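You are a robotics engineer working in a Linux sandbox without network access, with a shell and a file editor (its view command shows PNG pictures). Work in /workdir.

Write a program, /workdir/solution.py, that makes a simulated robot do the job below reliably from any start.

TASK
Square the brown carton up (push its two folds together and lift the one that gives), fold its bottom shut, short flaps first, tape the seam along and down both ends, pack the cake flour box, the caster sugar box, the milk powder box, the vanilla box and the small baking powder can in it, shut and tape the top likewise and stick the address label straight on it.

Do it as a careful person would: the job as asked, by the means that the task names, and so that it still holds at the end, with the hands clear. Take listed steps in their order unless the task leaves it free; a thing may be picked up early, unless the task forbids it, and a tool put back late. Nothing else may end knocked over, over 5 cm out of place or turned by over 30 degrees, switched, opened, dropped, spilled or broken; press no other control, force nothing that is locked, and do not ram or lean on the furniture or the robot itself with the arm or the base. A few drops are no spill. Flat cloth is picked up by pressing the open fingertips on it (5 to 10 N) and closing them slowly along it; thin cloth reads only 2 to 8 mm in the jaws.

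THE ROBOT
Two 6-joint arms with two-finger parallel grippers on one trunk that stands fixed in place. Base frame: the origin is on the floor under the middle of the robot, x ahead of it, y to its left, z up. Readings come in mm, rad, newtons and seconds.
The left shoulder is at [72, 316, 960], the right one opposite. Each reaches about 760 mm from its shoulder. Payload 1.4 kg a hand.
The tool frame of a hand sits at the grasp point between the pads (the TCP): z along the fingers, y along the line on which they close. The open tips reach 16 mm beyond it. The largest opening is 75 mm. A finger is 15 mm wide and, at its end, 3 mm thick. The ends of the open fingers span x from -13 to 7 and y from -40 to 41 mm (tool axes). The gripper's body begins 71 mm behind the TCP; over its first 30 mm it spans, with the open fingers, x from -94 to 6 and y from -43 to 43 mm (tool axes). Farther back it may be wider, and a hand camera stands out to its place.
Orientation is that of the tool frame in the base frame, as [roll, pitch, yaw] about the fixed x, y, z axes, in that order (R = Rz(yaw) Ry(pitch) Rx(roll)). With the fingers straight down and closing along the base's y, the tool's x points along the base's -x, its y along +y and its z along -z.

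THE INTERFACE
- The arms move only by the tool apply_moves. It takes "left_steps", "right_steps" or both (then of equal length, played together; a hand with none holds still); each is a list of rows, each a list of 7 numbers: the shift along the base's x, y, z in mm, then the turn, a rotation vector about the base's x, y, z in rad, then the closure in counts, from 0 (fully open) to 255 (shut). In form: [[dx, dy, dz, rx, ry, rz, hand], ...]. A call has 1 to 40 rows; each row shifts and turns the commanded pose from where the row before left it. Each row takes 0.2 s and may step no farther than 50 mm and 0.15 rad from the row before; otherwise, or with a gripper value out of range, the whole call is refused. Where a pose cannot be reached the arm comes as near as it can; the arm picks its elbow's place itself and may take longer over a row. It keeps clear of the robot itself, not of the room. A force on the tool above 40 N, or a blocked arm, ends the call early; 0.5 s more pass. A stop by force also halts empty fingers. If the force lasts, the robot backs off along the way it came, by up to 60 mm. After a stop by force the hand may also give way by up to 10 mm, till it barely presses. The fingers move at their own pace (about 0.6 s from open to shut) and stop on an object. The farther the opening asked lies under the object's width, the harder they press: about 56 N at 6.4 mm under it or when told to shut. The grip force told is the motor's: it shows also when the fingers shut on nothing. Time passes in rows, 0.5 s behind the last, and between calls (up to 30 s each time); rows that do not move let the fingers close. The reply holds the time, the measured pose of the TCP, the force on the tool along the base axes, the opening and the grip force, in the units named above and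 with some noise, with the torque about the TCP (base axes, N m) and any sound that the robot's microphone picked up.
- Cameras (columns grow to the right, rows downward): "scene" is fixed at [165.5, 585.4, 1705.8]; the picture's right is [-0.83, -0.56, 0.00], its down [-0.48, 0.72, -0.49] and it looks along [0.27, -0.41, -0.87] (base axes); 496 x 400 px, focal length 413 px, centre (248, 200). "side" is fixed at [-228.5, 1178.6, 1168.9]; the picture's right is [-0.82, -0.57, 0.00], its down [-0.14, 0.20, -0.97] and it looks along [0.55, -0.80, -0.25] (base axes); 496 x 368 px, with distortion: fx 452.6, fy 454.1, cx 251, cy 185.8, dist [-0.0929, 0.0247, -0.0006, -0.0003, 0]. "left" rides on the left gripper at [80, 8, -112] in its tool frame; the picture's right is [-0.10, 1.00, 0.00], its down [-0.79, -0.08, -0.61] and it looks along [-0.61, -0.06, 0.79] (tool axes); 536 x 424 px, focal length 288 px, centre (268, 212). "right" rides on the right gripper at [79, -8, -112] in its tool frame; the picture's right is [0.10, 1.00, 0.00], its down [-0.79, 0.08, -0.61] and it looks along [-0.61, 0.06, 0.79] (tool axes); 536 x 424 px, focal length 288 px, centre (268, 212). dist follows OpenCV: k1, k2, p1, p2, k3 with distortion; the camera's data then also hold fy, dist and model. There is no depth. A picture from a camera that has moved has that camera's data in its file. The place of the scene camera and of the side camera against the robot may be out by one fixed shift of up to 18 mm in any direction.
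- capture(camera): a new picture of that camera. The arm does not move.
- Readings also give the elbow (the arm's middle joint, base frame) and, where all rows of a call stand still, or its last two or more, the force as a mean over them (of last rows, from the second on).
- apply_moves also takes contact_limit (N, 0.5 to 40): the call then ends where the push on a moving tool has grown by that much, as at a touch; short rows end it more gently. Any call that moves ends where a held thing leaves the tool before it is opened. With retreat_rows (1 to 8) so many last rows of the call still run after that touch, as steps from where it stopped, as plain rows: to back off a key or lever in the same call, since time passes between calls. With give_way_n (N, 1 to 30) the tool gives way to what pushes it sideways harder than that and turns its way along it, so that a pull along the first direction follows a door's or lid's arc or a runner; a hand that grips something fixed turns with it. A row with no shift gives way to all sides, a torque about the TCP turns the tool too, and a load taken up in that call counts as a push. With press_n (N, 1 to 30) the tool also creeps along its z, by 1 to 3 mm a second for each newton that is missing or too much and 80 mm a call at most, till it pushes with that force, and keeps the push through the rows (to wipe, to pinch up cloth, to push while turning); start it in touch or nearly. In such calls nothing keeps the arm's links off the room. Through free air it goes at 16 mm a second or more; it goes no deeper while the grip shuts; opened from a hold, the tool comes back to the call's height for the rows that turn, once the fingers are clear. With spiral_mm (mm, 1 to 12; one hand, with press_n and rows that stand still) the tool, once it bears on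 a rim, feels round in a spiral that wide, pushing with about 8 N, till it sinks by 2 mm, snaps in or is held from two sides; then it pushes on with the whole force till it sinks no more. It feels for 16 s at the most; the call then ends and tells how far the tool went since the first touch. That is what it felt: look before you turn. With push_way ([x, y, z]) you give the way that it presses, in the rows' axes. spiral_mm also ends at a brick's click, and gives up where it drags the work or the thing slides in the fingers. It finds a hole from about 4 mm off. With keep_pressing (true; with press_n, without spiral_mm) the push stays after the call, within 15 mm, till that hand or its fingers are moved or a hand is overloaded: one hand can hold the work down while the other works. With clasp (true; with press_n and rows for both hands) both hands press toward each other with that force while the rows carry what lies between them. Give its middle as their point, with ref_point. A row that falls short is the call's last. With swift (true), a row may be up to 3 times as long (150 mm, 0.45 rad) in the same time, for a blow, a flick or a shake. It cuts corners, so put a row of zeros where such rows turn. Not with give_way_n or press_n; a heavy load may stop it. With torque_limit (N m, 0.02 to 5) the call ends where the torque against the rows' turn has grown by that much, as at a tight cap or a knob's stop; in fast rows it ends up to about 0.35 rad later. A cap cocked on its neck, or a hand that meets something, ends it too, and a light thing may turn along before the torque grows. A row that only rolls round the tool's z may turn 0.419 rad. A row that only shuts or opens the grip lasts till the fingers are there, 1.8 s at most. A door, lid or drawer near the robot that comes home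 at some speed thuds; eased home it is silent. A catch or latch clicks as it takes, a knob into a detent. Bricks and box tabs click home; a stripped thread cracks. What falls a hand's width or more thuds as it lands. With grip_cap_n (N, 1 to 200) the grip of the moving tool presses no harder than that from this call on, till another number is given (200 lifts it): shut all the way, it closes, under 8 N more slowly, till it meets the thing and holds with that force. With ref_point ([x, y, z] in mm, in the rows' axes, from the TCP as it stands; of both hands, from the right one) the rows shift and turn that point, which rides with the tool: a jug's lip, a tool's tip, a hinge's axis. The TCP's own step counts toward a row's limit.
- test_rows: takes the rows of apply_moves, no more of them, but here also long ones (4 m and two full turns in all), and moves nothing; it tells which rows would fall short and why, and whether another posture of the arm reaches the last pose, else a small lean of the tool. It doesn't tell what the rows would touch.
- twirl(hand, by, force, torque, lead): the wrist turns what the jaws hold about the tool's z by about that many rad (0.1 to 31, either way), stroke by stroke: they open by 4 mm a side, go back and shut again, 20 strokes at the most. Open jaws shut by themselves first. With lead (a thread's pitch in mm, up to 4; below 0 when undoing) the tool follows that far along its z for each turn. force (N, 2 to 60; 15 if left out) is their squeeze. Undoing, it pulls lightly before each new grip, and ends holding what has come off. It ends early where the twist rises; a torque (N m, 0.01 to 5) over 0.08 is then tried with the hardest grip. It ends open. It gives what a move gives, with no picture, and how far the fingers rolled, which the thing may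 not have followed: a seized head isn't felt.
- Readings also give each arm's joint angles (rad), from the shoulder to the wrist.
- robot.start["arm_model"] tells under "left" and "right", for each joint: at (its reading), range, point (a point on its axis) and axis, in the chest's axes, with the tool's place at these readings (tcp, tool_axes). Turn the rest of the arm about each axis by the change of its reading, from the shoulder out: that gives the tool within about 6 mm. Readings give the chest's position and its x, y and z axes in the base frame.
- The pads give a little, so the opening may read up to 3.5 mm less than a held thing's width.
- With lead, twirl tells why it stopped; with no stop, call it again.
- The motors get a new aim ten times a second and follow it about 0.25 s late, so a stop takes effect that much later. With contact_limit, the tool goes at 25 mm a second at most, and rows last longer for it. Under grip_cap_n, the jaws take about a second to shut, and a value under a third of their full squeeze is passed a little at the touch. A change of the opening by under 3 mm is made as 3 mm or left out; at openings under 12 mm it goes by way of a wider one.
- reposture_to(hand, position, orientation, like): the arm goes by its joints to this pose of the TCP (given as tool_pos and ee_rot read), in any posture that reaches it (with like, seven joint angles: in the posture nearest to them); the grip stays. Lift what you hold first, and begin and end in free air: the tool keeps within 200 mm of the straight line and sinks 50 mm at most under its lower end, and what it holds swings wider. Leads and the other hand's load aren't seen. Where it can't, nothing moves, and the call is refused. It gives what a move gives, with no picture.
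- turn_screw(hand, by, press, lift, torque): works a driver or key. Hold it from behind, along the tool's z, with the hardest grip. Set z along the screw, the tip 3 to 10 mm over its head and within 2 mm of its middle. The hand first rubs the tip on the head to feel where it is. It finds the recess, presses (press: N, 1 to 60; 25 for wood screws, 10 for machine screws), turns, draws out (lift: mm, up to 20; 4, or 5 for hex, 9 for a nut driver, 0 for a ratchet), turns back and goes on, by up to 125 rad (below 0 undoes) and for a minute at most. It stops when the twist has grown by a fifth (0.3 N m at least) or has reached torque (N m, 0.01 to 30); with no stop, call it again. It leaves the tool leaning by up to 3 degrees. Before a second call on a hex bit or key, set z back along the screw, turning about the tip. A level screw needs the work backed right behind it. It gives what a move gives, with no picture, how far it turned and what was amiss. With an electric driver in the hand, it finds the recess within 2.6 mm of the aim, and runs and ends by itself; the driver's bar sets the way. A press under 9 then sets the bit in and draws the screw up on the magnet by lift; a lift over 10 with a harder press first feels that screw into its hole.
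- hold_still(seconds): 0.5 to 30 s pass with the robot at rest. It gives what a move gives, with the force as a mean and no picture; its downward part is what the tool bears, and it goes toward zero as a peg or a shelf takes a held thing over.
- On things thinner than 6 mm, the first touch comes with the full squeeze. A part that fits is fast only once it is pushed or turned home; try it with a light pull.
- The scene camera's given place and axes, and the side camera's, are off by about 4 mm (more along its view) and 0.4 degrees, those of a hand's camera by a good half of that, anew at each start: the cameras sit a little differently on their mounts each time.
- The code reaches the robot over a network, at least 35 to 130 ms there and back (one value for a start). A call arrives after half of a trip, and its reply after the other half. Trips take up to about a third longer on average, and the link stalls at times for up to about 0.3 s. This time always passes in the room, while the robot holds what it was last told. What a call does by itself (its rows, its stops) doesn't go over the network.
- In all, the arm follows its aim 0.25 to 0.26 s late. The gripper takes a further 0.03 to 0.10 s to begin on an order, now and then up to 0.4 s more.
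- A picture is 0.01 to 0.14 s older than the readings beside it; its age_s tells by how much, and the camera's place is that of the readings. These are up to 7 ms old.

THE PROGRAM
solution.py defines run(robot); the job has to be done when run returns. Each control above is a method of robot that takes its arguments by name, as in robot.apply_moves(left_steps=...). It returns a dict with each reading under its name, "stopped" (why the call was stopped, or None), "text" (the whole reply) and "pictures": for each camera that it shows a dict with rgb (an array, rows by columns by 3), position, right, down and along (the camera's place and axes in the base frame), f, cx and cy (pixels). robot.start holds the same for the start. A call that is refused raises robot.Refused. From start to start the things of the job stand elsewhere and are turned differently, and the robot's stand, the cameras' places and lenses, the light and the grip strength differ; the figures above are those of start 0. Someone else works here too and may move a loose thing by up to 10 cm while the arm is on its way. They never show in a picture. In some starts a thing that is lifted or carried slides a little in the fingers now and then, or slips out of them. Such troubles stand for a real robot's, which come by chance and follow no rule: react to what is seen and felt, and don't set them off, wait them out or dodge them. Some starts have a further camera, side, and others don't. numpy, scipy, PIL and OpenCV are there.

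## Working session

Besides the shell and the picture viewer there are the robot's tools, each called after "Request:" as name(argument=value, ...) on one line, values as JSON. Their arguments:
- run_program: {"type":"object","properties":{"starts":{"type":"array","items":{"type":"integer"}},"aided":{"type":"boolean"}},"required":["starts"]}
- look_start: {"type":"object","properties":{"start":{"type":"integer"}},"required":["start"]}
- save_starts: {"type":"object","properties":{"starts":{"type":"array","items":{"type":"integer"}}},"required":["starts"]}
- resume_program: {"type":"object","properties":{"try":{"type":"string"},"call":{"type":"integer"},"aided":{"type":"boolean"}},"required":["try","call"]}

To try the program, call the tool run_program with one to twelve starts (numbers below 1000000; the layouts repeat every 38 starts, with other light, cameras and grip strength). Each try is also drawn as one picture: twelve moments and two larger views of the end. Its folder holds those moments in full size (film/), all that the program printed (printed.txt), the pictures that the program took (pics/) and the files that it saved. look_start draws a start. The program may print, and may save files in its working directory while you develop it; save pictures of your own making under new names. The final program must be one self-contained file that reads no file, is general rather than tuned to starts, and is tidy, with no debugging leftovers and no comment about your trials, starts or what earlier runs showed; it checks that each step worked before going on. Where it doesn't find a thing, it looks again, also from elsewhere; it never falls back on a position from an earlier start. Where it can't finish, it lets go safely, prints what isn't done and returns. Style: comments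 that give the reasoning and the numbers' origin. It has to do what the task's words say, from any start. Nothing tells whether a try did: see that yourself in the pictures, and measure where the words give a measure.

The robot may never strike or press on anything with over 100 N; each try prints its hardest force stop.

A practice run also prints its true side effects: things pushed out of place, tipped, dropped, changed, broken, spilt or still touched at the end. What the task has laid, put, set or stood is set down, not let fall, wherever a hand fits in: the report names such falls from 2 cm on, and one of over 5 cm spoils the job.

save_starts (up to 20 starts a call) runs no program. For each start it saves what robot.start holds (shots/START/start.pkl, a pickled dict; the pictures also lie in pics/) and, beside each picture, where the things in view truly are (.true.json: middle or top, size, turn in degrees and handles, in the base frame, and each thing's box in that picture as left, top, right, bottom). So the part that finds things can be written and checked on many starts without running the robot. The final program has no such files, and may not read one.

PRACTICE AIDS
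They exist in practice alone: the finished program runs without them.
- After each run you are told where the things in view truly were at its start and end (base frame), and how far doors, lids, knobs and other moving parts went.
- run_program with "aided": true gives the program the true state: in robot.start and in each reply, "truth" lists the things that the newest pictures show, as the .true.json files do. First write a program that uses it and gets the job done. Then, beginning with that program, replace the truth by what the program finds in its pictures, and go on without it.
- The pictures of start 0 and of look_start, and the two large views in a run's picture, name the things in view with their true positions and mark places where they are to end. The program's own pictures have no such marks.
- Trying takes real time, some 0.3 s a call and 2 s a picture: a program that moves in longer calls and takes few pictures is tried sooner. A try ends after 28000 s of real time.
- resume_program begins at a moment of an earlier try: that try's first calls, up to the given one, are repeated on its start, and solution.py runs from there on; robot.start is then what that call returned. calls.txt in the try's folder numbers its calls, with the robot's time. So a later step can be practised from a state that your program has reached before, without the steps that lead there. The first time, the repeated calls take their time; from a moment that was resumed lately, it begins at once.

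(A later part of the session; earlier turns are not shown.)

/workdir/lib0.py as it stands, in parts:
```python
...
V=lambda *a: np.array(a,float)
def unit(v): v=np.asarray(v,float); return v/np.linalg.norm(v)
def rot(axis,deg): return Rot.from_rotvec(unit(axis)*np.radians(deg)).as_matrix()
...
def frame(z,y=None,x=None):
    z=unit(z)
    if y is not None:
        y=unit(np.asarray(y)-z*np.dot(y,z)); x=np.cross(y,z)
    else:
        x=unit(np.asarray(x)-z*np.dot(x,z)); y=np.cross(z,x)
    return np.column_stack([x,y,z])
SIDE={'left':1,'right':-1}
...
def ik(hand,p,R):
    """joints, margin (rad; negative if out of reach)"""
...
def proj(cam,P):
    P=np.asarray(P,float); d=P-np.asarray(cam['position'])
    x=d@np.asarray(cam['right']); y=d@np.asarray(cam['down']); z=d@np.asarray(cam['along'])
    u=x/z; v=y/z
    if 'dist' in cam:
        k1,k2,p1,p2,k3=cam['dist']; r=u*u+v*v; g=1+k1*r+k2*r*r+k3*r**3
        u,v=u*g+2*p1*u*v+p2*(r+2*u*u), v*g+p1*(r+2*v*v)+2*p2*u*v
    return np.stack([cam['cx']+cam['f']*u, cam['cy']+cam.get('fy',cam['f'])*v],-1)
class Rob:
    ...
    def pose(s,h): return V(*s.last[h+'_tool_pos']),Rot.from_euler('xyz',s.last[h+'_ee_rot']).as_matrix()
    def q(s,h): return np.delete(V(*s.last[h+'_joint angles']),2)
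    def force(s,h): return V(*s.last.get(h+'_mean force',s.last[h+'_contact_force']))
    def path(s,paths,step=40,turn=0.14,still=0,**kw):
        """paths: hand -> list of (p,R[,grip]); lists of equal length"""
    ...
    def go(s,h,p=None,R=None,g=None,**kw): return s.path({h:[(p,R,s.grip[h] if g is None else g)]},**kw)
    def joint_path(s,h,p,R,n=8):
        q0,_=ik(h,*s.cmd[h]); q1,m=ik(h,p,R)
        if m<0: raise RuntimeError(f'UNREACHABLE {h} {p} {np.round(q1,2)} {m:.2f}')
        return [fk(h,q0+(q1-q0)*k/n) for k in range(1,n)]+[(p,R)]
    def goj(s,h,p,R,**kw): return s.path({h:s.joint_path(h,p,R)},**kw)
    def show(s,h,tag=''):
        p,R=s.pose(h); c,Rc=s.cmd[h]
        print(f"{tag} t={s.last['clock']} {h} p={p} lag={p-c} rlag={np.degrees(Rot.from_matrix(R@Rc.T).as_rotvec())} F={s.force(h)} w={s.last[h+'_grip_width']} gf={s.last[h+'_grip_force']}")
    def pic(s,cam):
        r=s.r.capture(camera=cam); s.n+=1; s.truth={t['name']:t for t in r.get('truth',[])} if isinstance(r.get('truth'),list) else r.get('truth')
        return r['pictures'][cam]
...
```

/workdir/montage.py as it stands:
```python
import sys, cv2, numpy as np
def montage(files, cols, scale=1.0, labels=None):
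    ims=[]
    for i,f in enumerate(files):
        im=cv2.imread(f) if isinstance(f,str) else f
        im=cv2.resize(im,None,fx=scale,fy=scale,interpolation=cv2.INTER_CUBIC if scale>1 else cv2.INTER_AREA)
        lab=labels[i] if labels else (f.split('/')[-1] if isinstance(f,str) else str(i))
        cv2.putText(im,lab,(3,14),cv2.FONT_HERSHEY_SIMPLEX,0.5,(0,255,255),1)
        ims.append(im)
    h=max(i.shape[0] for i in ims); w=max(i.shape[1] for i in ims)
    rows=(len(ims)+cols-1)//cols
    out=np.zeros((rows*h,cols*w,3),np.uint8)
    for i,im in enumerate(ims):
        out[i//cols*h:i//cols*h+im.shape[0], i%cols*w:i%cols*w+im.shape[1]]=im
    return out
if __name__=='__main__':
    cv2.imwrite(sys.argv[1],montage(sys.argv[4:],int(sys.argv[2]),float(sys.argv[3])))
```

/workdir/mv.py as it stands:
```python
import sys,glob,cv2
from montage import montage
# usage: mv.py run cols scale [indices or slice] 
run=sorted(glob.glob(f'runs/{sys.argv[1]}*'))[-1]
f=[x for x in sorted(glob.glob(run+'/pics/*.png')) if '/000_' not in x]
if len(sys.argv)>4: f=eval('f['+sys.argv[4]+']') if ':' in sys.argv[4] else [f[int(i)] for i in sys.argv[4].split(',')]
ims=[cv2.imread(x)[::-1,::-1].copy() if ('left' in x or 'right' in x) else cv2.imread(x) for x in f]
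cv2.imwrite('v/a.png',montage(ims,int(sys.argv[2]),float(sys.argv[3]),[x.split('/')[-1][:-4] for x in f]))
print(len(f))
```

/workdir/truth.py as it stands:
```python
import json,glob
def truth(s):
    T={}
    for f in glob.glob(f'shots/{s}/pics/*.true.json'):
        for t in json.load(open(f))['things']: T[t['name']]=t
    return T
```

View /workdir/v/a.png

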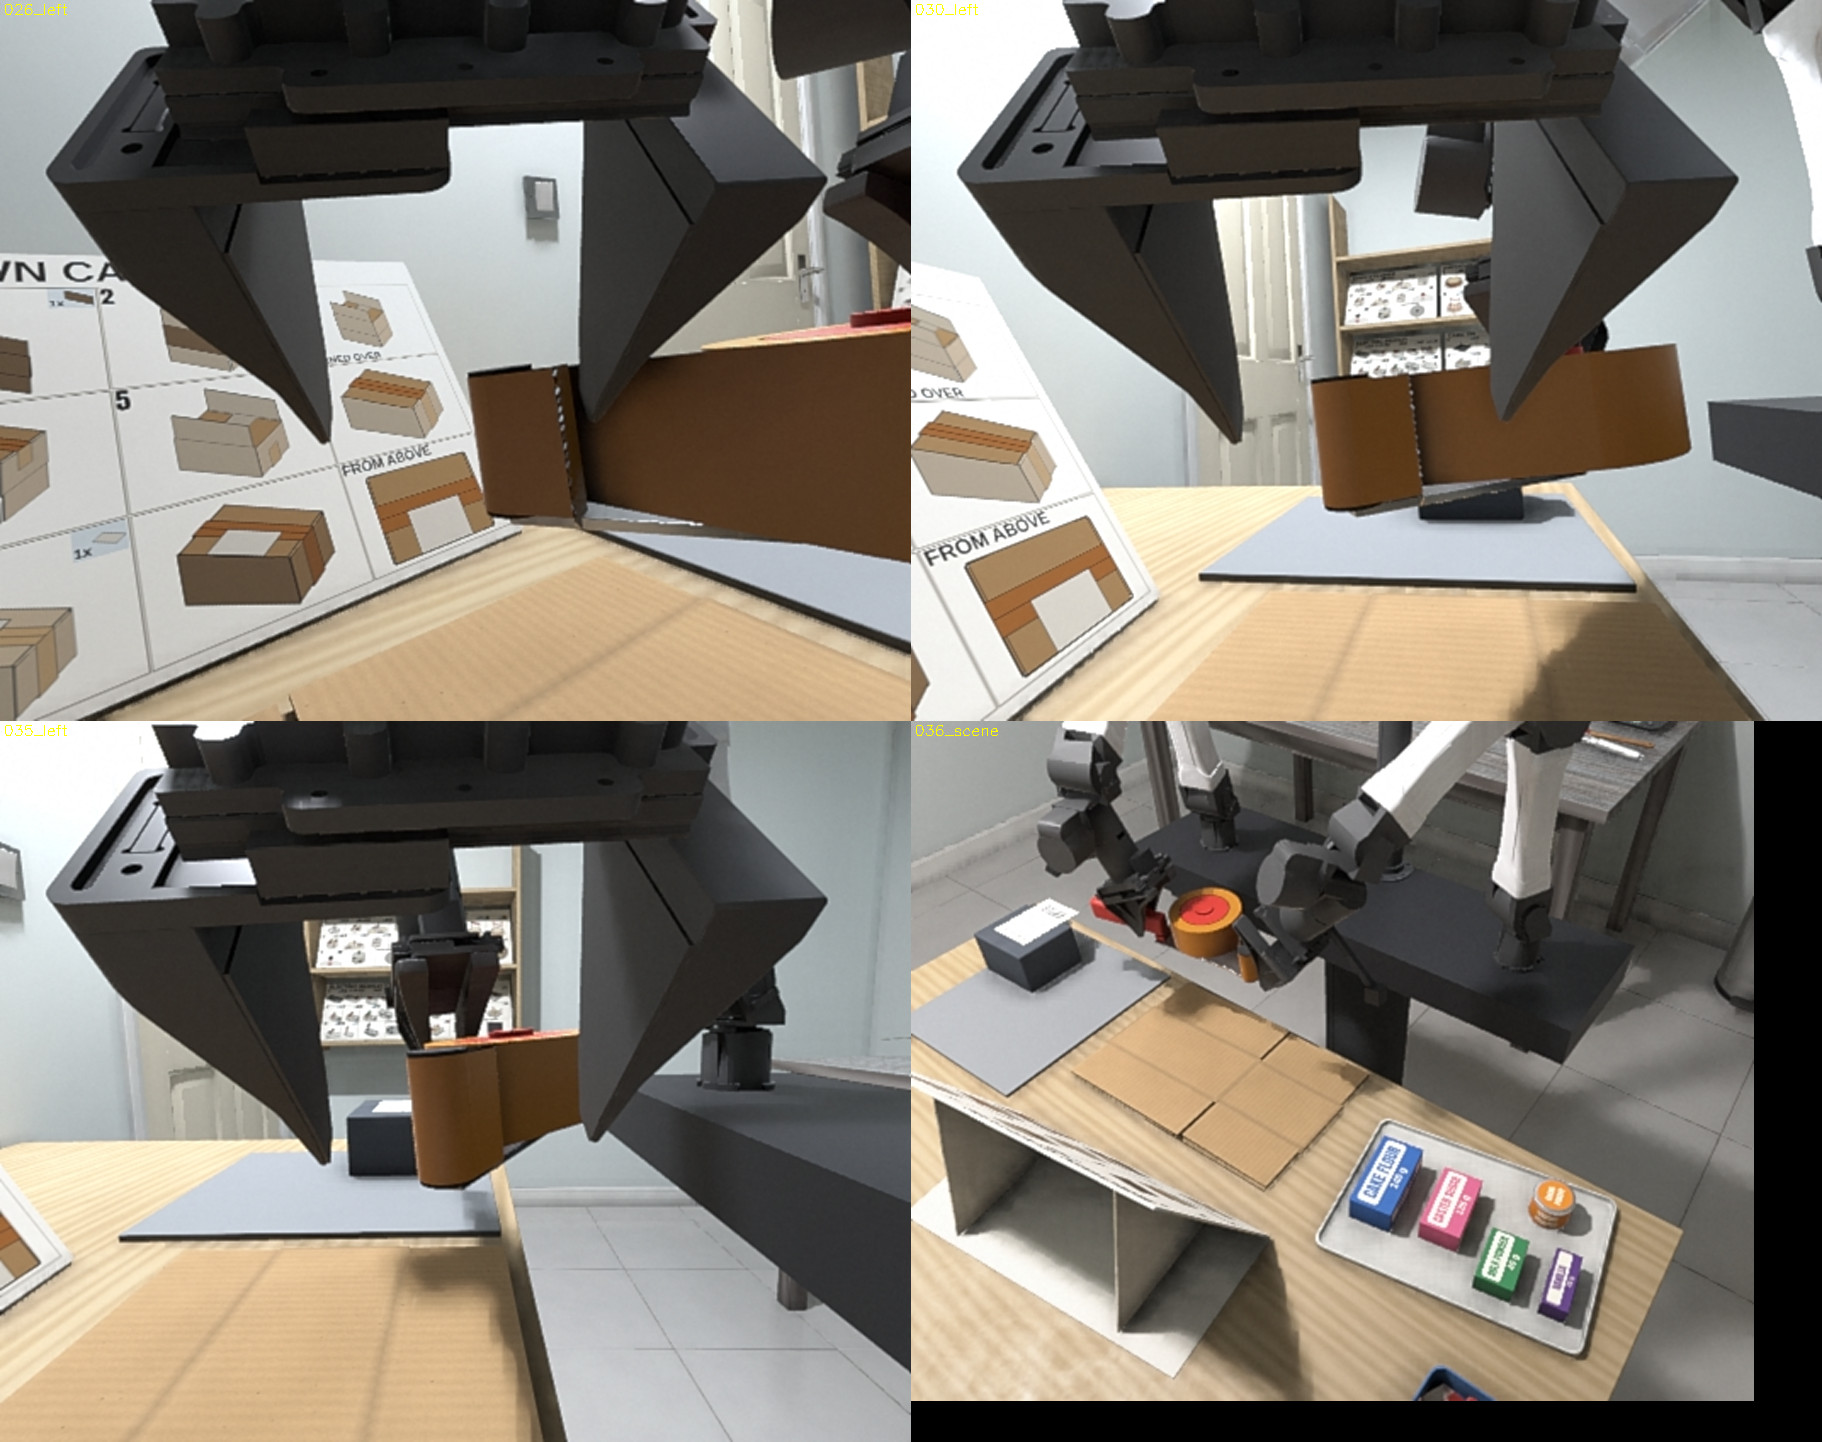

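```bash
cd /workdir; cat > g.py <<'E'
from lib0 import *
from truth import truth
from montage import montage
def load(f):
    c=json.load(open(f[:-4]+'.json')); c['rgb']=cv2.imread(f); return c
def gunview(c,cen,yaw,z,s=0.3):
    G=rot(Z,yaw); A=np.arange(-170,180,s); B=np.arange(80,-90,-s)
    P=V(cen[0],cen[1],z)+A[None,:,None]*G[:,0]+B[:,None,None]*G[:,1]
    uv=proj(c,P).astype('f4'); im=cv2.remap(c['rgb'],uv[...,0],uv[...,1],cv2.INTER_CUBIC)
    for a in range(-160,180,20): cv2.line(im,(int((a+170)/s),0),(int((a+170)/s),2000),(255,255,0),1); cv2.putText(im,str(a),(int((a+170)/s),30),0,0.4,(0,0,255))
    for b in range(-80,80,20): cv2.line(im,(0,int((80-b)/s)),(2000,int((80-b)/s)),(255,255,0),1); cv2.putText(im,str(b),(0,int((80-b)/s)),0,0.4,(0,0,255))
    return im
if __name__=='__main__':
    ims=[gunview(load('runs/004_start36/pics/018_right.png'),(477,-268),2,803,0.36)]
    for s in (12,1,2):
        t=truth(s)['address label']; yaw=t['yaw']+90
        cen=V(*t['centre'])+rot(Z,yaw)@V(89,147,0)
        ims.append(gunview(load(f'shots/{s}/pics/000_scene.png'),cen,yaw,803,0.36))
    cv2.imwrite('v/a.png',montage(ims,2))
    for s in range(38):
        T=truth(s)
        if 'red tape gun' in T:
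            t=T['address label']; g=T['red tape gun']; print(s,rot(Z,-g['yaw'])@(V(*g['centre'])-V(*t['centre'])),t['yaw']-g['yaw'],end='; ')
E
python3 g.py
```

```text
0 [ 88.2 148.  -46. ] -90.0; 3 [ 87.8 147.6 -46. ] -90.0; 4 [ 89. 147. -46.] -90.0; 7 [ 89.5 146.6 -46. ] -90.0; 9 [ 88.8 147.8 -46. ] -90.0; 11 [ 88.4 148.6 -46. ] -90.0; 16 [ 90.  146.2 -46. ] -90.0; 18 [ 89. 147. -46.] -90.0; 21 [ 89.4 147.6 -46. ] -90.0; 22 [ 88.6 147.5 -46. ] -90.0; 24 [ 88.6 147.9 -46. ] -90.0; 26 [ 88.3 147.7 -46. ] -90.0; 27 [ 88.5 147.3 -46. ] -90.0; 28 [ 89. 147. -46.] -90.0; 30 [ 89.2 147.8 -46. ] -90.0; 31 [ 89.9 147.4 -46. ] -90.0; 33 [ 88. 148. -46.] -90.0; 34 [ 89.2 147.  -46. ] -90.0; 35 [ 88.2 148.  -46. ] -90.0; 
```

View /workdir/v/a.png

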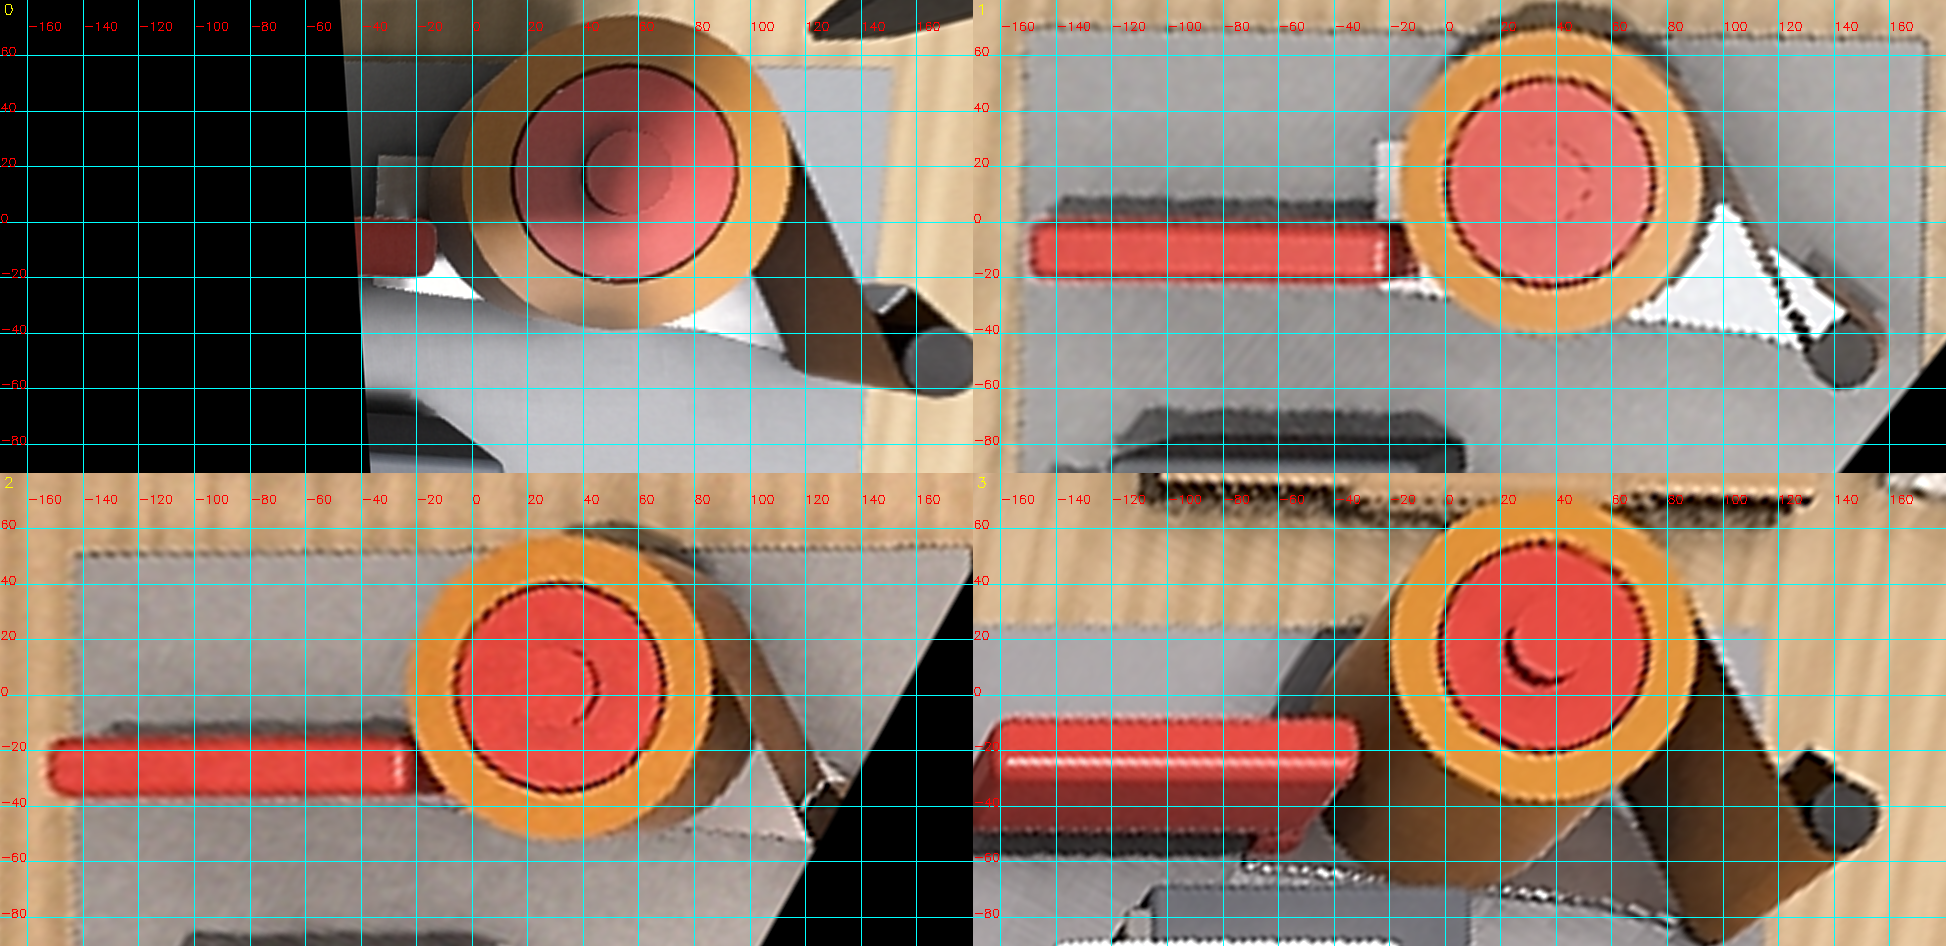

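```bash
cd /workdir
cat >> lib0.py <<'E'
def state(r,tag='',cams=('scene',)):
    T={}
    for c in cams: r.pic(c); T.update(r.truth or {})
    c=T.get('brown carton',{}); ins=T.get('brown carton inside',{})
    print(tag,'carton',c.get('centre'),c.get('yaw'),c.get('tilt'),'in',ins.get('top'),' '.join(''.join(w[0] for w in n.split()[2:])+'=%g'%t['now'] for n,t in sorted(T.items()) if 'now' in t))
    return T
def settle(r,h,p,n=3,tol=2,gain=0.8):
    for i in range(n):
        pm,Rm=r.pose(h); c,Rc=r.cmd[h]
        if np.linalg.norm(p-pm)<tol: break
        r.go(h,c+(p-pm)*gain,Rc,still=1)
E
cat > solution.py <<'E'
import sys; sys.path.insert(0,'/workdir')
from lib0 import *
def run(robot):
    r=Rob(robot); L,Rr='left','right'
    C=V(423,95,740); u=rot(Z,2)@X; v=np.cross(Z,u)
    RL=frame(-Z+0.15*u-0.45*v,x=-u); RR=frame(-Z+0.2*u+0.4*v,x=-u)
    tip=lambda p,R: p-R@V(-3,0,16)
    pl=C+v*(112+18); pr=C-v*(262+15)
    r.grip={L:255,Rr:255}
    r.path({L:r.joint_path(L,tip(pl+Z*80,RL),RL),Rr:r.joint_path(Rr,tip(pr+Z*80,RR),RR)},still=1)
    r.path({L:[(tip(pl+Z*25,RL),RL)],Rr:[(tip(pr+Z*25,RR),RR)]},step=15,still=2); r.show(L); r.show(Rr)
    for z in (10,0,-8):
        r.path({L:[(tip(pl+Z*z,RL),RL)],Rr:[(tip(pr+Z*z,RR),RR)]},step=5,still=3); r.show(L); r.show(Rr)
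    state(r,'down',('scene','left','right'))
    for d in (10,20,30):
        r.path({L:[(tip(pl-Z*4-v*d,RL),RL)],Rr:[(tip(pr-Z*2+v*d,RR),RR)]},step=4,still=3); r.show(L); r.show(Rr)
        state(r,d)
    M=C-v*110
    for th in (8,16,25,35,50,65,80,90,100):
        t=np.radians(th); rad=150-12
        r.path({Rr:[(tip(M-v*rad*np.cos(t)+Z*rad*np.sin(t),RR),RR)]},step=6,still=3); r.show(L); r.show(Rr)
        state(r,th)
    r.go(Rr,r.cmd[Rr][0]-v*100,step=10,still=3); state(r,'rel')
    robot.hold_still(seconds=5); state(r,'5s',('scene','side'))
E
```

```text
(no output)
```

Request:
run_program(starts=[36], aided=true)

```text
start 36: the program ran to its end; ended at 46 s after 37 calls; force stops 0; side effects: kit carton is still touched; picture: runs/007_start36/film.png
truly, at the start (base frame, mm): brown carton middle [423.0, 95.0, 742.0], turned -88.0 degrees; cake flour box middle [457.0, 333.0, 764.0], turned -170.0 degrees; brown carton inside top [379.0, 94.0, 818.0], turned -88.0 degrees; caster sugar box middle [442.0, 417.0, 761.0], turned -170.0 degrees; milk powder box middle [472.0, 500.0, 759.0], turned -170.0 degrees; vanilla box middle [455.0, 566.0, 758.0], turned -170.0 degrees; small baking powder can middle [365.0, 514.0, 764.0], turned -170.0 degrees; address label middle [393.0, -417.0, 823.0], turned -88.0 degrees; brown carton back bottom flap middle [338.0, -57.0, 751.0], turned to 0.0 degrees (shut 90.0, open 0.0); brown carton front bottom flap middle [334.0, 92.0, 742.0], turned to 0.0 degrees (shut 90.0, open 0.0); brown carton left bottom flap middle [337.0, 128.0, 748.0], turned to 0.0 degrees (shut 90.0, open 0.0); brown carton back wall middle [427.0, -55.0, 751.0], turned to 178.0 degrees (shut 90.0, open 0.0);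 brown carton left wall middle [422.0, 130.0, 748.0], turned to 2.0 degrees (shut 90.0, open 0.0); brown carton back top flap middle [516.0, -53.0, 751.0], turned to 0.0 degrees (shut 90.0, open 0.0); brown carton front top flap middle [512.0, 97.0, 742.0], turned to 0.0 degrees (shut 90.0, open 0.0); brown carton left top flap middle [507.0, 132.0, 748.0], turned to 0.0 degrees (shut 90.0, open 0.0)
truly, at the end (base frame, mm): brown carton middle [424.0, 92.0, 742.0], turned -89.0 degrees; cake flour box middle [457.0, 333.0, 764.0], turned -170.0 degrees; brown carton inside top [379.0, 92.0, 818.0], turned -89.0 degrees; caster sugar box middle [442.0, 417.0, 761.0], turned -170.0 degrees; milk powder box middle [472.0, 500.0, 759.0], turned -170.0 degrees; vanilla box middle [455.0, 566.0, 758.0], turned -170.0 degrees; small baking powder can middle [365.0, 514.0, 764.0], turned -170.0 degrees; address label middle [393.0, -417.0, 823.0], turned -88.0 degrees; brown carton left wall middle [423.0, 127.0, 748.0], turned to 2.0 degrees (shut 90.0, open 0.0); brown carton left bottom flap middle [338.0, 126.0, 748.0], turned to 0.0 degrees (shut 90.0, open 0.0); brown carton left top flap middle [508.0, 129.0, 748.0], turned to 0.0 degrees (shut 90.0, open 0.0); brown carton back wall middle [426.0, -57.0, 751.0], turned to 178.0 degrees (shut 90.0, open 0.0); brown carton front bottom flap middle [335.0, 91.0, 742.0], turned to 0.0 degrees (shut 90.0, open 0.0); brown carton front top flap middle [513.0, 94.0, 742.0], turned to 0.0 degrees (shut 90.0, open 0.0); brown carton back bottom flap middle [337.0, -59.0, 751.0], turned to 0.0 degrees (shut 90.0, open 0.0); brown carton back top flap middle [515.0, -56.0, 751.0], turned to 0.0 degrees (shut 90.0, open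 0.0)
truly, parts that move: brown carton back bottom flap turns from 90 (shut) to 0 (open) degrees: 0 at the start, 0 to 0 on the way, 0 at the end; brown carton front bottom flap turns from 90 (shut) to 0 (open) degrees: 0 at the start, 0 to 0 on the way, 0 at the end; brown carton left bottom flap turns from 90 (shut) to 0 (open) degrees: 0 at the start, 0 to 0 on the way, 0 at the end; brown carton back wall turns from 90 (shut) to 0 (open) degrees: 178 at the start, 178 to 178 on the way, 178 at the end; brown carton left wall turns from 90 (shut) to 0 (open) degrees: 2 at the start, 2 to 2 on the way, 2 at the end; brown carton back top flap turns from 90 (shut) to 0 (open) degrees: 0 at the start, 0 to 0 on the way, 0 at the end; brown carton front top flap turns from 90 (shut) to 0 (open) degrees: 0 at the start, 0 to 0 on the way, 0 at the end; brown carton left top flap turns from 90 (shut) to 0 (open) degrees: 0 at the start, 0 to 0 on the way, 0 at the end
.9  6.2] rlag=[ 4.2 -0.3  1.6] F=[-0.3 10.2  9.5] w=0.0 gf=42.7
 t=22.2 right p=[ 418.6 -150.6  798.8] lag=[ -6.9  -4.8 -13.6] rlag=[-0.6  1.6  0.3] F=[-0.3 -1.  -2.5] w=0.0 gf=42.9
25 carton [424.0, 97.0, 742.0] -89.0 0 in [379.0, 97.0, 818.0] bbf=0 bw=178 lbf=0 ltf=0 lw=2 rbf=-0 rw=2
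 t=24.6 left p=[417.3 231.  756.3] lag=[ 3.1 29.9  6.2] rlag=[ 4.2 -0.3  1.6] F=[-0.2  9.9  9.4] w=0.0 gf=42.9
 t=24.6 right p=[ 418.  -137.7  819.7] lag=[ -7.1  -4.  -13.6] rlag=[-0.3  1.7  0.3] F=[-0.4 -0.6 -2.4] w=0.0 gf=42.9
35 carton [424.0, 97.0, 742.0] -89.0 0 in [379.0, 97.0, 818.0] bbf=0 btf=0 bw=178 lbf=0 ltf=0 lw=2 rbf=-0 rw=2
 t=27.2 left p=[419.4 215.5 757.1] lag=[ 5.2 14.4  7. ] rlag=[ 2.7 -1.1  0.4] F=[0.  8.5 7.7] w=0.0 gf=42.6
 t=27.2 right p=[ 419.1 -113.4  845.9] lag=[ -5.2  -4.  -13.9] rlag=[-0.2  1.7  0.3] F=[-0.1 -0.5 -2.2] w=0.0 gf=43.2
50 carton [424.0, 97.0, 742.0] -89.0 0 in [379.0, 97.0, 818.0] bbf=0 btf=0 bw=178 lbf=0 ltf=0 lw=2 rbf=-0 rw=2
 t=29.8 left p=[419.2 206.9 756.8] lag=[5.  5.8 6.7] rlag=[ 1.4 -1.4 -0.1] F=[0.5 0.7 2.3] w=0.0 gf=42.9
 t=29.8 right p=[418.2 -82.6 866.8] lag=[ -5.   -3.5 -12.4] rlag=[-0.2  1.5  0.4] F=[-0.8 -1.  -2.2] w=0.0 gf=42.1
65 carton [424.0, 92.0, 742.0] -89.0 0 in [379.0, 92.0, 818.0] bbf=0 btf=0 bw=178 lbf=0 ltf=0 lw=2 rbf=-0 rw=2
 t=32.4 left p=[419.2 206.8 756.7] lag=[5.  5.7 6.6] rlag=[ 1.4 -1.4 -0. ] F=[0.3 1.8 4.2] w=0.0 gf=43.0
 t=32.4 right p=[420.1 -48.1 890.7] lag=[-1.9 -3.4  0.7] rlag=[ 0.5 -0.2  0.4] F=[-4.  -2.4 -1.1] w=0.0 gf=42.8
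80 carton [424.0, 92.0, 742.0] -89.0 0 in [379.0, 92.0, 818.0] bbf=0 bw=178 fbf=0 ftf=0 lbf=0 ltf=0 lw=2 rw=2
 t=34.6 left p=[419.2 206.8 756.7] lag=[5.  5.7 6.6] rlag=[ 1.2 -1.4 -0. ] F=[0.2 1.7 4.4] w=0.0 gf=42.6
 t=34.6 right p=[419.4 -23.6 896.3] lag=[-1.8 -2.8  4.2] rlag=[ 0.7 -0.6  0.5] F=[-4.8 -3.5 -0.6] w=0.0 gf=42.6
90 carton [424.0, 92.0, 742.0] -89.0 0 in [379.0, 92.0, 818.0] bbf=0 bw=178 fbf=0 ftf=0 lbf=0 ltf=0 lw=2 rw=2
 t=36.9 left p=[419.2 206.8 756.7] lag=[5.  5.7 6.6] rlag=[ 1.2 -1.4 -0. ] F=[0.5 1.6 4.3] w=0.0 gf=42.8
 t=36.9 right p=[419.6  -0.2 895.2] lag=[-0.7 -3.4  5.2] rlag=[ 0.7 -0.7  0.4] F=[-4.8 -3.5 -0.6] w=0.0 gf=42.3
100 carton [424.0, 92.0, 742.0] -89.0 0 in [379.0, 92.0, 818.0] bbf=0 bw=178 fbf=0 ftf=0 lbf=0 ltf=0 lw=2 rw=2
rel carton [424.0, 92.0, 742.0] -89.0 0 in [379.0, 92.0, 818.0] bw=178 fbf=0 ftf=0 lbf=0 ltf=0 lw=2 rbf=-0 rw=2
5s carton [424.0, 92.0, 742.0] -89.0 0 in [379.0, 92.0, 818.0] bw=178 fbf=0 ftf=0 lbf=0 ltf=0 lw=2 rbf=-0 rw=2
```

```bash
cd /workdir; head -25 runs/007_start36/printed.txt | cut -c1-130; python3 mv.py 007 3 1 0,1,2,4,6,7
```

```text
 t=5.7 left p=[417.2 235.8 786. ] lag=[4.1 4.7 6.9] rlag=[ 0.9 -1.1 -0.1] F=[0.2 0.2 2.1] w=0.0 gf=43.3
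 t=5.7 right p=[ 432.  -187.7  787.1] lag=[ 5. -0.  8.] rlag=[-0.7 -0.7 -0.4] F=[0.5 0.1 1.9] w=0.0 gf=42.3
 t=7.5 left p=[418.6 235.4 771.9] lag=[5.5 4.3 7.8] rlag=[ 1.  -1.3 -0.1] F=[0.4 0.6 1.6] w=0.0 gf=43.0
 t=7.5 right p=[ 431.7 -187.3  774.6] lag=[ 4.7  0.4 10.5] rlag=[-0.5 -0.6 -0.4] F=[-0.7 -0.   2.9] w=0.0 gf=42.7
 t=9.1 left p=[418.  235.5 761.4] lag=[4.9 4.4 7.3] rlag=[ 1.  -1.2 -0.1] F=[0.4 0.5 1.7] w=0.0 gf=42.1
 t=9.1 right p=[ 431.5 -183.   772.4] lag=[ 4.5  4.7 18.3] rlag=[ 1.  -0.6  0.1] F=[-1.3  0.8  6.2] w=0.0 gf=42.5
 t=10.6 left p=[417.1 235.3 755.7] lag=[4.  4.2 9.6] rlag=[ 0.9 -0.9 -0.1] F=[-0.1  1.9  5.2] w=0.0 gf=42.1
 t=10.6 right p=[ 434.9 -181.   768.9] lag=[ 7.9  6.7 22.8] rlag=[ 1.6 -1.5  0.3] F=[-2.6  0.1  9.4] w=0.0 gf=43.1
down carton [423.0, 95.0, 742.0] -88.0 0 in [379.0, 94.0, 818.0] bbf=0 btf=0 bw=178 lbf=0 ltf=0 lw=2 rbf=-0 rw=2
 t=12.5 left p=[417.2 234.2 756. ] lag=[ 3.7 13.1  5.9] rlag=[ 1.  -0.6  0.6] F=[-0.2  6.   6.5] w=0.0 gf=43.0
 t=12.5 right p=[ 434.4 -174.1  766.6] lag=[ 7.8  3.6 14.5] rlag=[ 1.3 -1.8  1.1] F=[-0.9 -0.2  4.9] w=0.0 gf=42.5
10 carton [423.0, 95.0, 742.0] -88.0 0 in [379.0, 94.0, 818.0] btf=0 bw=178 lbf=0 ltf=0 lw=2 rbf=-0 rw=2
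 t=14.4 left p=[417.2 232.7 756.2] lag=[ 3.4 21.6  6.1] rlag=[ 2.1 -0.4  1.3] F=[0.5 8.3 8.1] w=0.0 gf=42.8
 t=14.4 right p=[ 432.7 -167.9  762.5] lag=[ 6.4 -0.2 10.4] rlag=[ 0.6 -1.4  0.7] F=[-0.5 -0.9  2.8] w=0.0 gf=43.0
20 carton [423.0, 95.0, 742.0] -88.0 0 in [379.0, 94.0, 818.0] btf=0 bw=178 lbf=0 ltf=0 lw=2 rbf=-0 rw=2
 t=16.2 left p=[417.4 231.1 756.2] lag=[ 3.2 30.   6.1] rlag=[ 4.  -0.3  1.6] F=[-0.4 10.8 10.1] w=0.0 gf=42.7
 t=16.2 right p=[ 433.  -166.2  762.5] lag=[ 7.1 -8.5 10.4] rlag=[ 0.3 -1.1  0. ] F=[-0.9 -4.7  8.8] w=0.0 gf=42.6
30 carton [423.0, 95.0, 742.0] -88.0 0 in [379.0, 94.0, 818.0] btf=0 bw=178 lbf=0 ltf=0 lw=2 rbf=-0 rw=2
 t=18.2 left p=[417.3 231.  756.3] lag=[ 3.1 29.9  6.2] rlag=[ 4.1 -0.3  1.6] F=[-0.4 10.5 10. ] w=0.0 gf=42.9
 t=18.2 right p=[ 424.8 -161.8  764.5] lag=[-1.1 -4.5 -8.8] rlag=[-0.8  0.4  0.3] F=[ 1.2 -0.3 -1.8] w=0.0 gf=43.0
8 carton [424.0, 96.0, 742.0] -89.0 0 in [379.0, 95.0, 818.0] bbf=0 bw=178 lbf=0 ltf=0 lw=2 rbf=-0 rw=2
 t=20.2 left p=[417.3 231.  756.3] lag=[ 3.1 29.9  6.2] rlag=[ 4.1 -0.3  1.6] F=[-0.4 10.2  9.7] w=0.0 gf=43.0
 t=20.2 right p=[ 419.9 -158.3  779.7] lag=[ -5.9  -5.  -12.4] rlag=[-0.7  1.2  0.1] F=[ 0.2 -0.6 -2.3] w=0.0 gf=43.0
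16 carton [424.0, 97.0, 742.0] -89.0 0 in [379.0, 97.0, 818.0] bbf=0 bw=178 lbf=0 ltf=0 lw=2 rbf=-0 rw=2
 t=22.2 left p=[417.3 231.  756.3] lag=[ 3.1 29.9  6.2] rlag=[ 4.2 -0.3  1.6] F=[-0.3 10.2  9.5] w=0.0 gf=42.7
6
```

View /workdir/v/a.png

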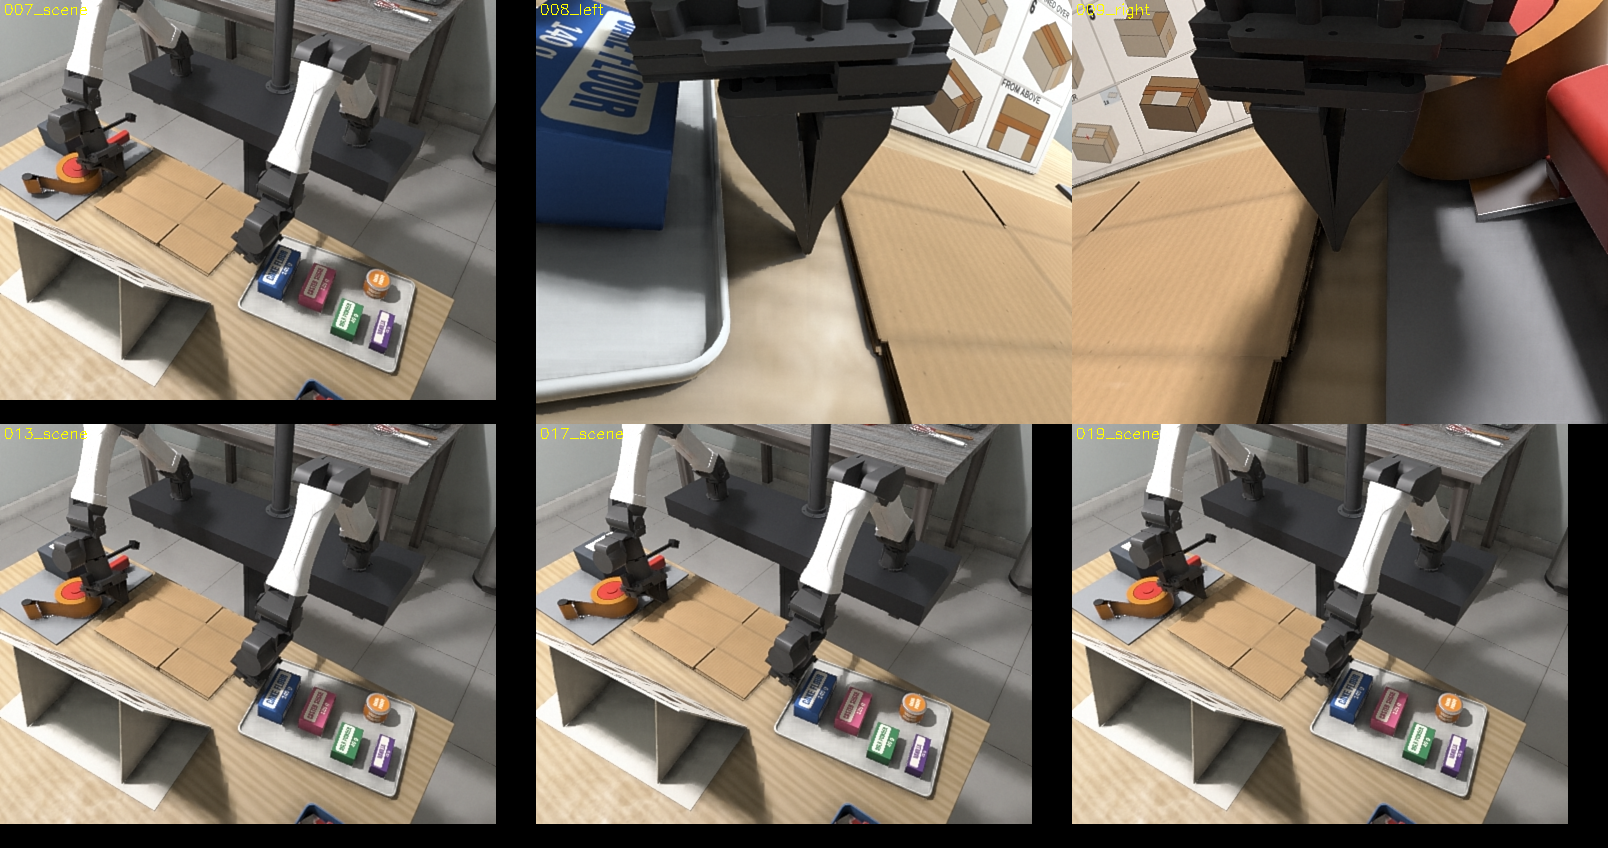

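```bash
cd /workdir; cat > boxfit.py <<'E'
from lib0 import *
from scipy.optimize import least_squares
import itertools
S=np.array(list(itertools.product((-.5,.5),repeat=3)))
def corners(t): return V(*t['centre'])+(S*V(*t['size']))@rot(Z,t['yaw']).T
def moved(c,x):
    R=Rot.from_rotvec(x[3:]).as_matrix(); d=dict(c); d['position']=V(*c['position'])+x[:3]
    for k in('right','down','along'): d[k]=R@V(*c[k])
    return d
def fit(c,things,verbose=False):
    H,W=c.get('shape') or c['rgb'].shape[:2]
    ts=[t for t in things if 'box' in t and 'size' in t and 'centre' in t and t.get('tilt',0)==0 and t['name'] not in('carton leaflet',)]
    def res(x,lab=False):
        d=moved(c,x); o=[]
        for t in ts:
            P=corners(t)
            if ((P-d['position'])@V(*c['along'])).min()<30: o+=[0]*4; continue
            uv=proj(d,P); b=np.r_[uv.min(0),uv.max(0)]; B=V(*t['box'])
            ok=(B>0)&(B<V(W,H,W,H)-1)
            o+=list((b-B)*ok)
            if lab: print(t['name'],B,(b-B)*ok)
        return np.r_[o,x[:3]/100,x[3:]/0.5]
    s=least_squares(res,np.zeros(6),loss='soft_l1',x_scale=[1,1,1,.003,.003,.003])
    if verbose: res(s.x,True)
    cov=np.linalg.inv(s.jac.T@s.jac)*0.5**2
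    return s.x,np.sqrt(np.mean(s.fun**2)),np.sqrt(np.diag(cov))
if __name__=='__main__':
    for st in (0,10):
        d=pickle.load(open(f'shots/{st}/start.pkl','rb'))
        for cam in ('scene','right','left'):
            th=json.load(open(f'shots/{st}/pics/000_{cam}.true.json'))['things']
            x,r,sd=fit(d['pictures'][cam],th,st==0 and cam!='left'); print('==',st,cam,x[:3],np.degrees(x[3:]),round(r,2),sd[:3],np.degrees(sd[3:]))
E
python3 boxfit.py
```

```text
cake flour box [116. 305. 175. 347.] [ 0.8 -1.2  0.1 -2.3]
caster sugar box [137. 273. 183. 307.] [ 0.1 -0.4  0.3 -0.3]
milk powder box [172. 251. 207. 279.] [-0.3 -0.2 -0.2  0.1]
vanilla box [180. 228. 214. 250.] [-0.1  0.9 -0.6  1. ]
small baking powder can [142. 229. 166. 254.] [-2.  -1.8  3.6  2.1]
address label [323.  35. 366.  62.] [-0.5  0.3  0.  -1. ]
label feeder [310.  30. 360.  81.] [-1.1 -1.3  0.6  1.2]
tape board [241.  33. 372. 124.] [-0.1  0.2  0.1 -0.4]
red tape gun [259.  49. 351. 100.] [-14.7   0.1   4.1  19.4]
white goods tray [ 95. 214. 228. 357.] [-0.1 -0.4  0.6  5.4]
== 0 scene [-39.6 -14.6   6.1] [ 1.4 -1.5  0.1] 3.84 [6.2 3.8 4.6] [0.2 0.4 0.1]
address label [180. 207. 242. 277.] [-1.3  1.4  4.  -2.3]
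label feeder [175. 194. 262. 288.] [-9.8 -0.4  0.  -0.2]
tape board [156. 150. 382. 313.] [ 11.    7.1 -13.7   2.4]
red tape gun [277. 173. 334. 337.] [-0.1 -0.9 43.6 -0.9]
== 0 right [ -8.4 -11.5  40.9] [0.2 2.4 2.9] 10.42 [2.5 5.6 7.2] [0.4 0.7 0.7]
== 0 left [-26.4  60.5   5.7] [-1.7 -4.5 -2.7] 8.42 [3.7 4.5 6.8] [0.3 0.7 0.3]
== 10 scene [  7.4   9.1 -11.8] [ 0.5  0.1 -0.3] 11.15 [3.5 1.2 2.9] [0.1 0.3 0.1]
== 10 right [ 11.9 -39.2   5.9] [4.3 2.  1.4] 3.83 [5.9 8.7 7.5] [0.8 0.6 0.6]
== 10 left [ 86.9 224.8  34.2] [-16.4  10.6 -15. ] 17.58 [3.9 3.6 7.6] [0.3 0.7 0.4]
```

```bash
cd /workdir
cat >> lib0.py <<'E'
def logto():
    import sys
    sys.stdout=open('log.txt','w',buffering=1)
E
cat > solution.py <<'E'
import sys; sys.path.insert(0,'/workdir')
from lib0 import *
def run(robot):
    logto(); r=Rob(robot); rng=np.random.default_rng(int(abs(r.pose('left')[0][0])*10)); D=[]
    park={h:(V(200,520*s,1000),frame(-Z,y=Y)) for h,s in SIDE.items()}
    r.path({h:r.joint_path(h,*park[h]) for h in SIDE},still=1)
    D.append(dict(h='scene',cam=r.pic('scene'),truth=r.truth))
    for h,s in SIDE.items():
        k=0
        while k<45:
            p=V(rng.uniform(250,500),s*rng.uniform(-60,420),rng.uniform(930,1130))
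            tgt=V(rng.uniform(430,700),rng.uniform(-350,400),740)
            if tgt[0]>600: tgt=V(700,rng.uniform(-100,200),860)
            v=unit(tgt-p); Rv=frame(v,y=np.cross(Z,v+0.3*X))@rot(Z,rng.choice([rng.uniform(-30,30),rng.uniform(-110,110)]))
            R=Rv@rot(Y,rng.uniform(15,35)); q,m=ik(h,p,R)
            if m<0.12: continue
            path=r.joint_path(h,p,R,6)
            pts=np.array([a+b@c for a,b in path for c in (V(0,0,16),V(100,0,-112),V(-94,43,-71),V(-94,-43,-71))])
            if pts[:,2].min()<880 or pts[:,0].max()>560 or pts[:,0].min()<130: continue
            q0=r.q(h)
            ok=r.path({h:path},step=50,turn=0.15,still=3); k+=1
            D.append(dict(h=h,qc=ik(h,*r.cmd[h])[0],q0=q0,q=r.q(h),F=r.force(h),T=r.last[h+'_torque'],text=r.last['text'],cam=r.pic(h),pose=r.pose(h)))
            if np.linalg.norm(r.pose(h)[0]-r.cmd[h][0])>30: r.cmd[h]=r.pose(h); print('off',r.last['text'])
        r.goj(h,*park[h])
    pickle.dump(D,open('data.pkl','wb'))
E
```

```text
(no output)
```

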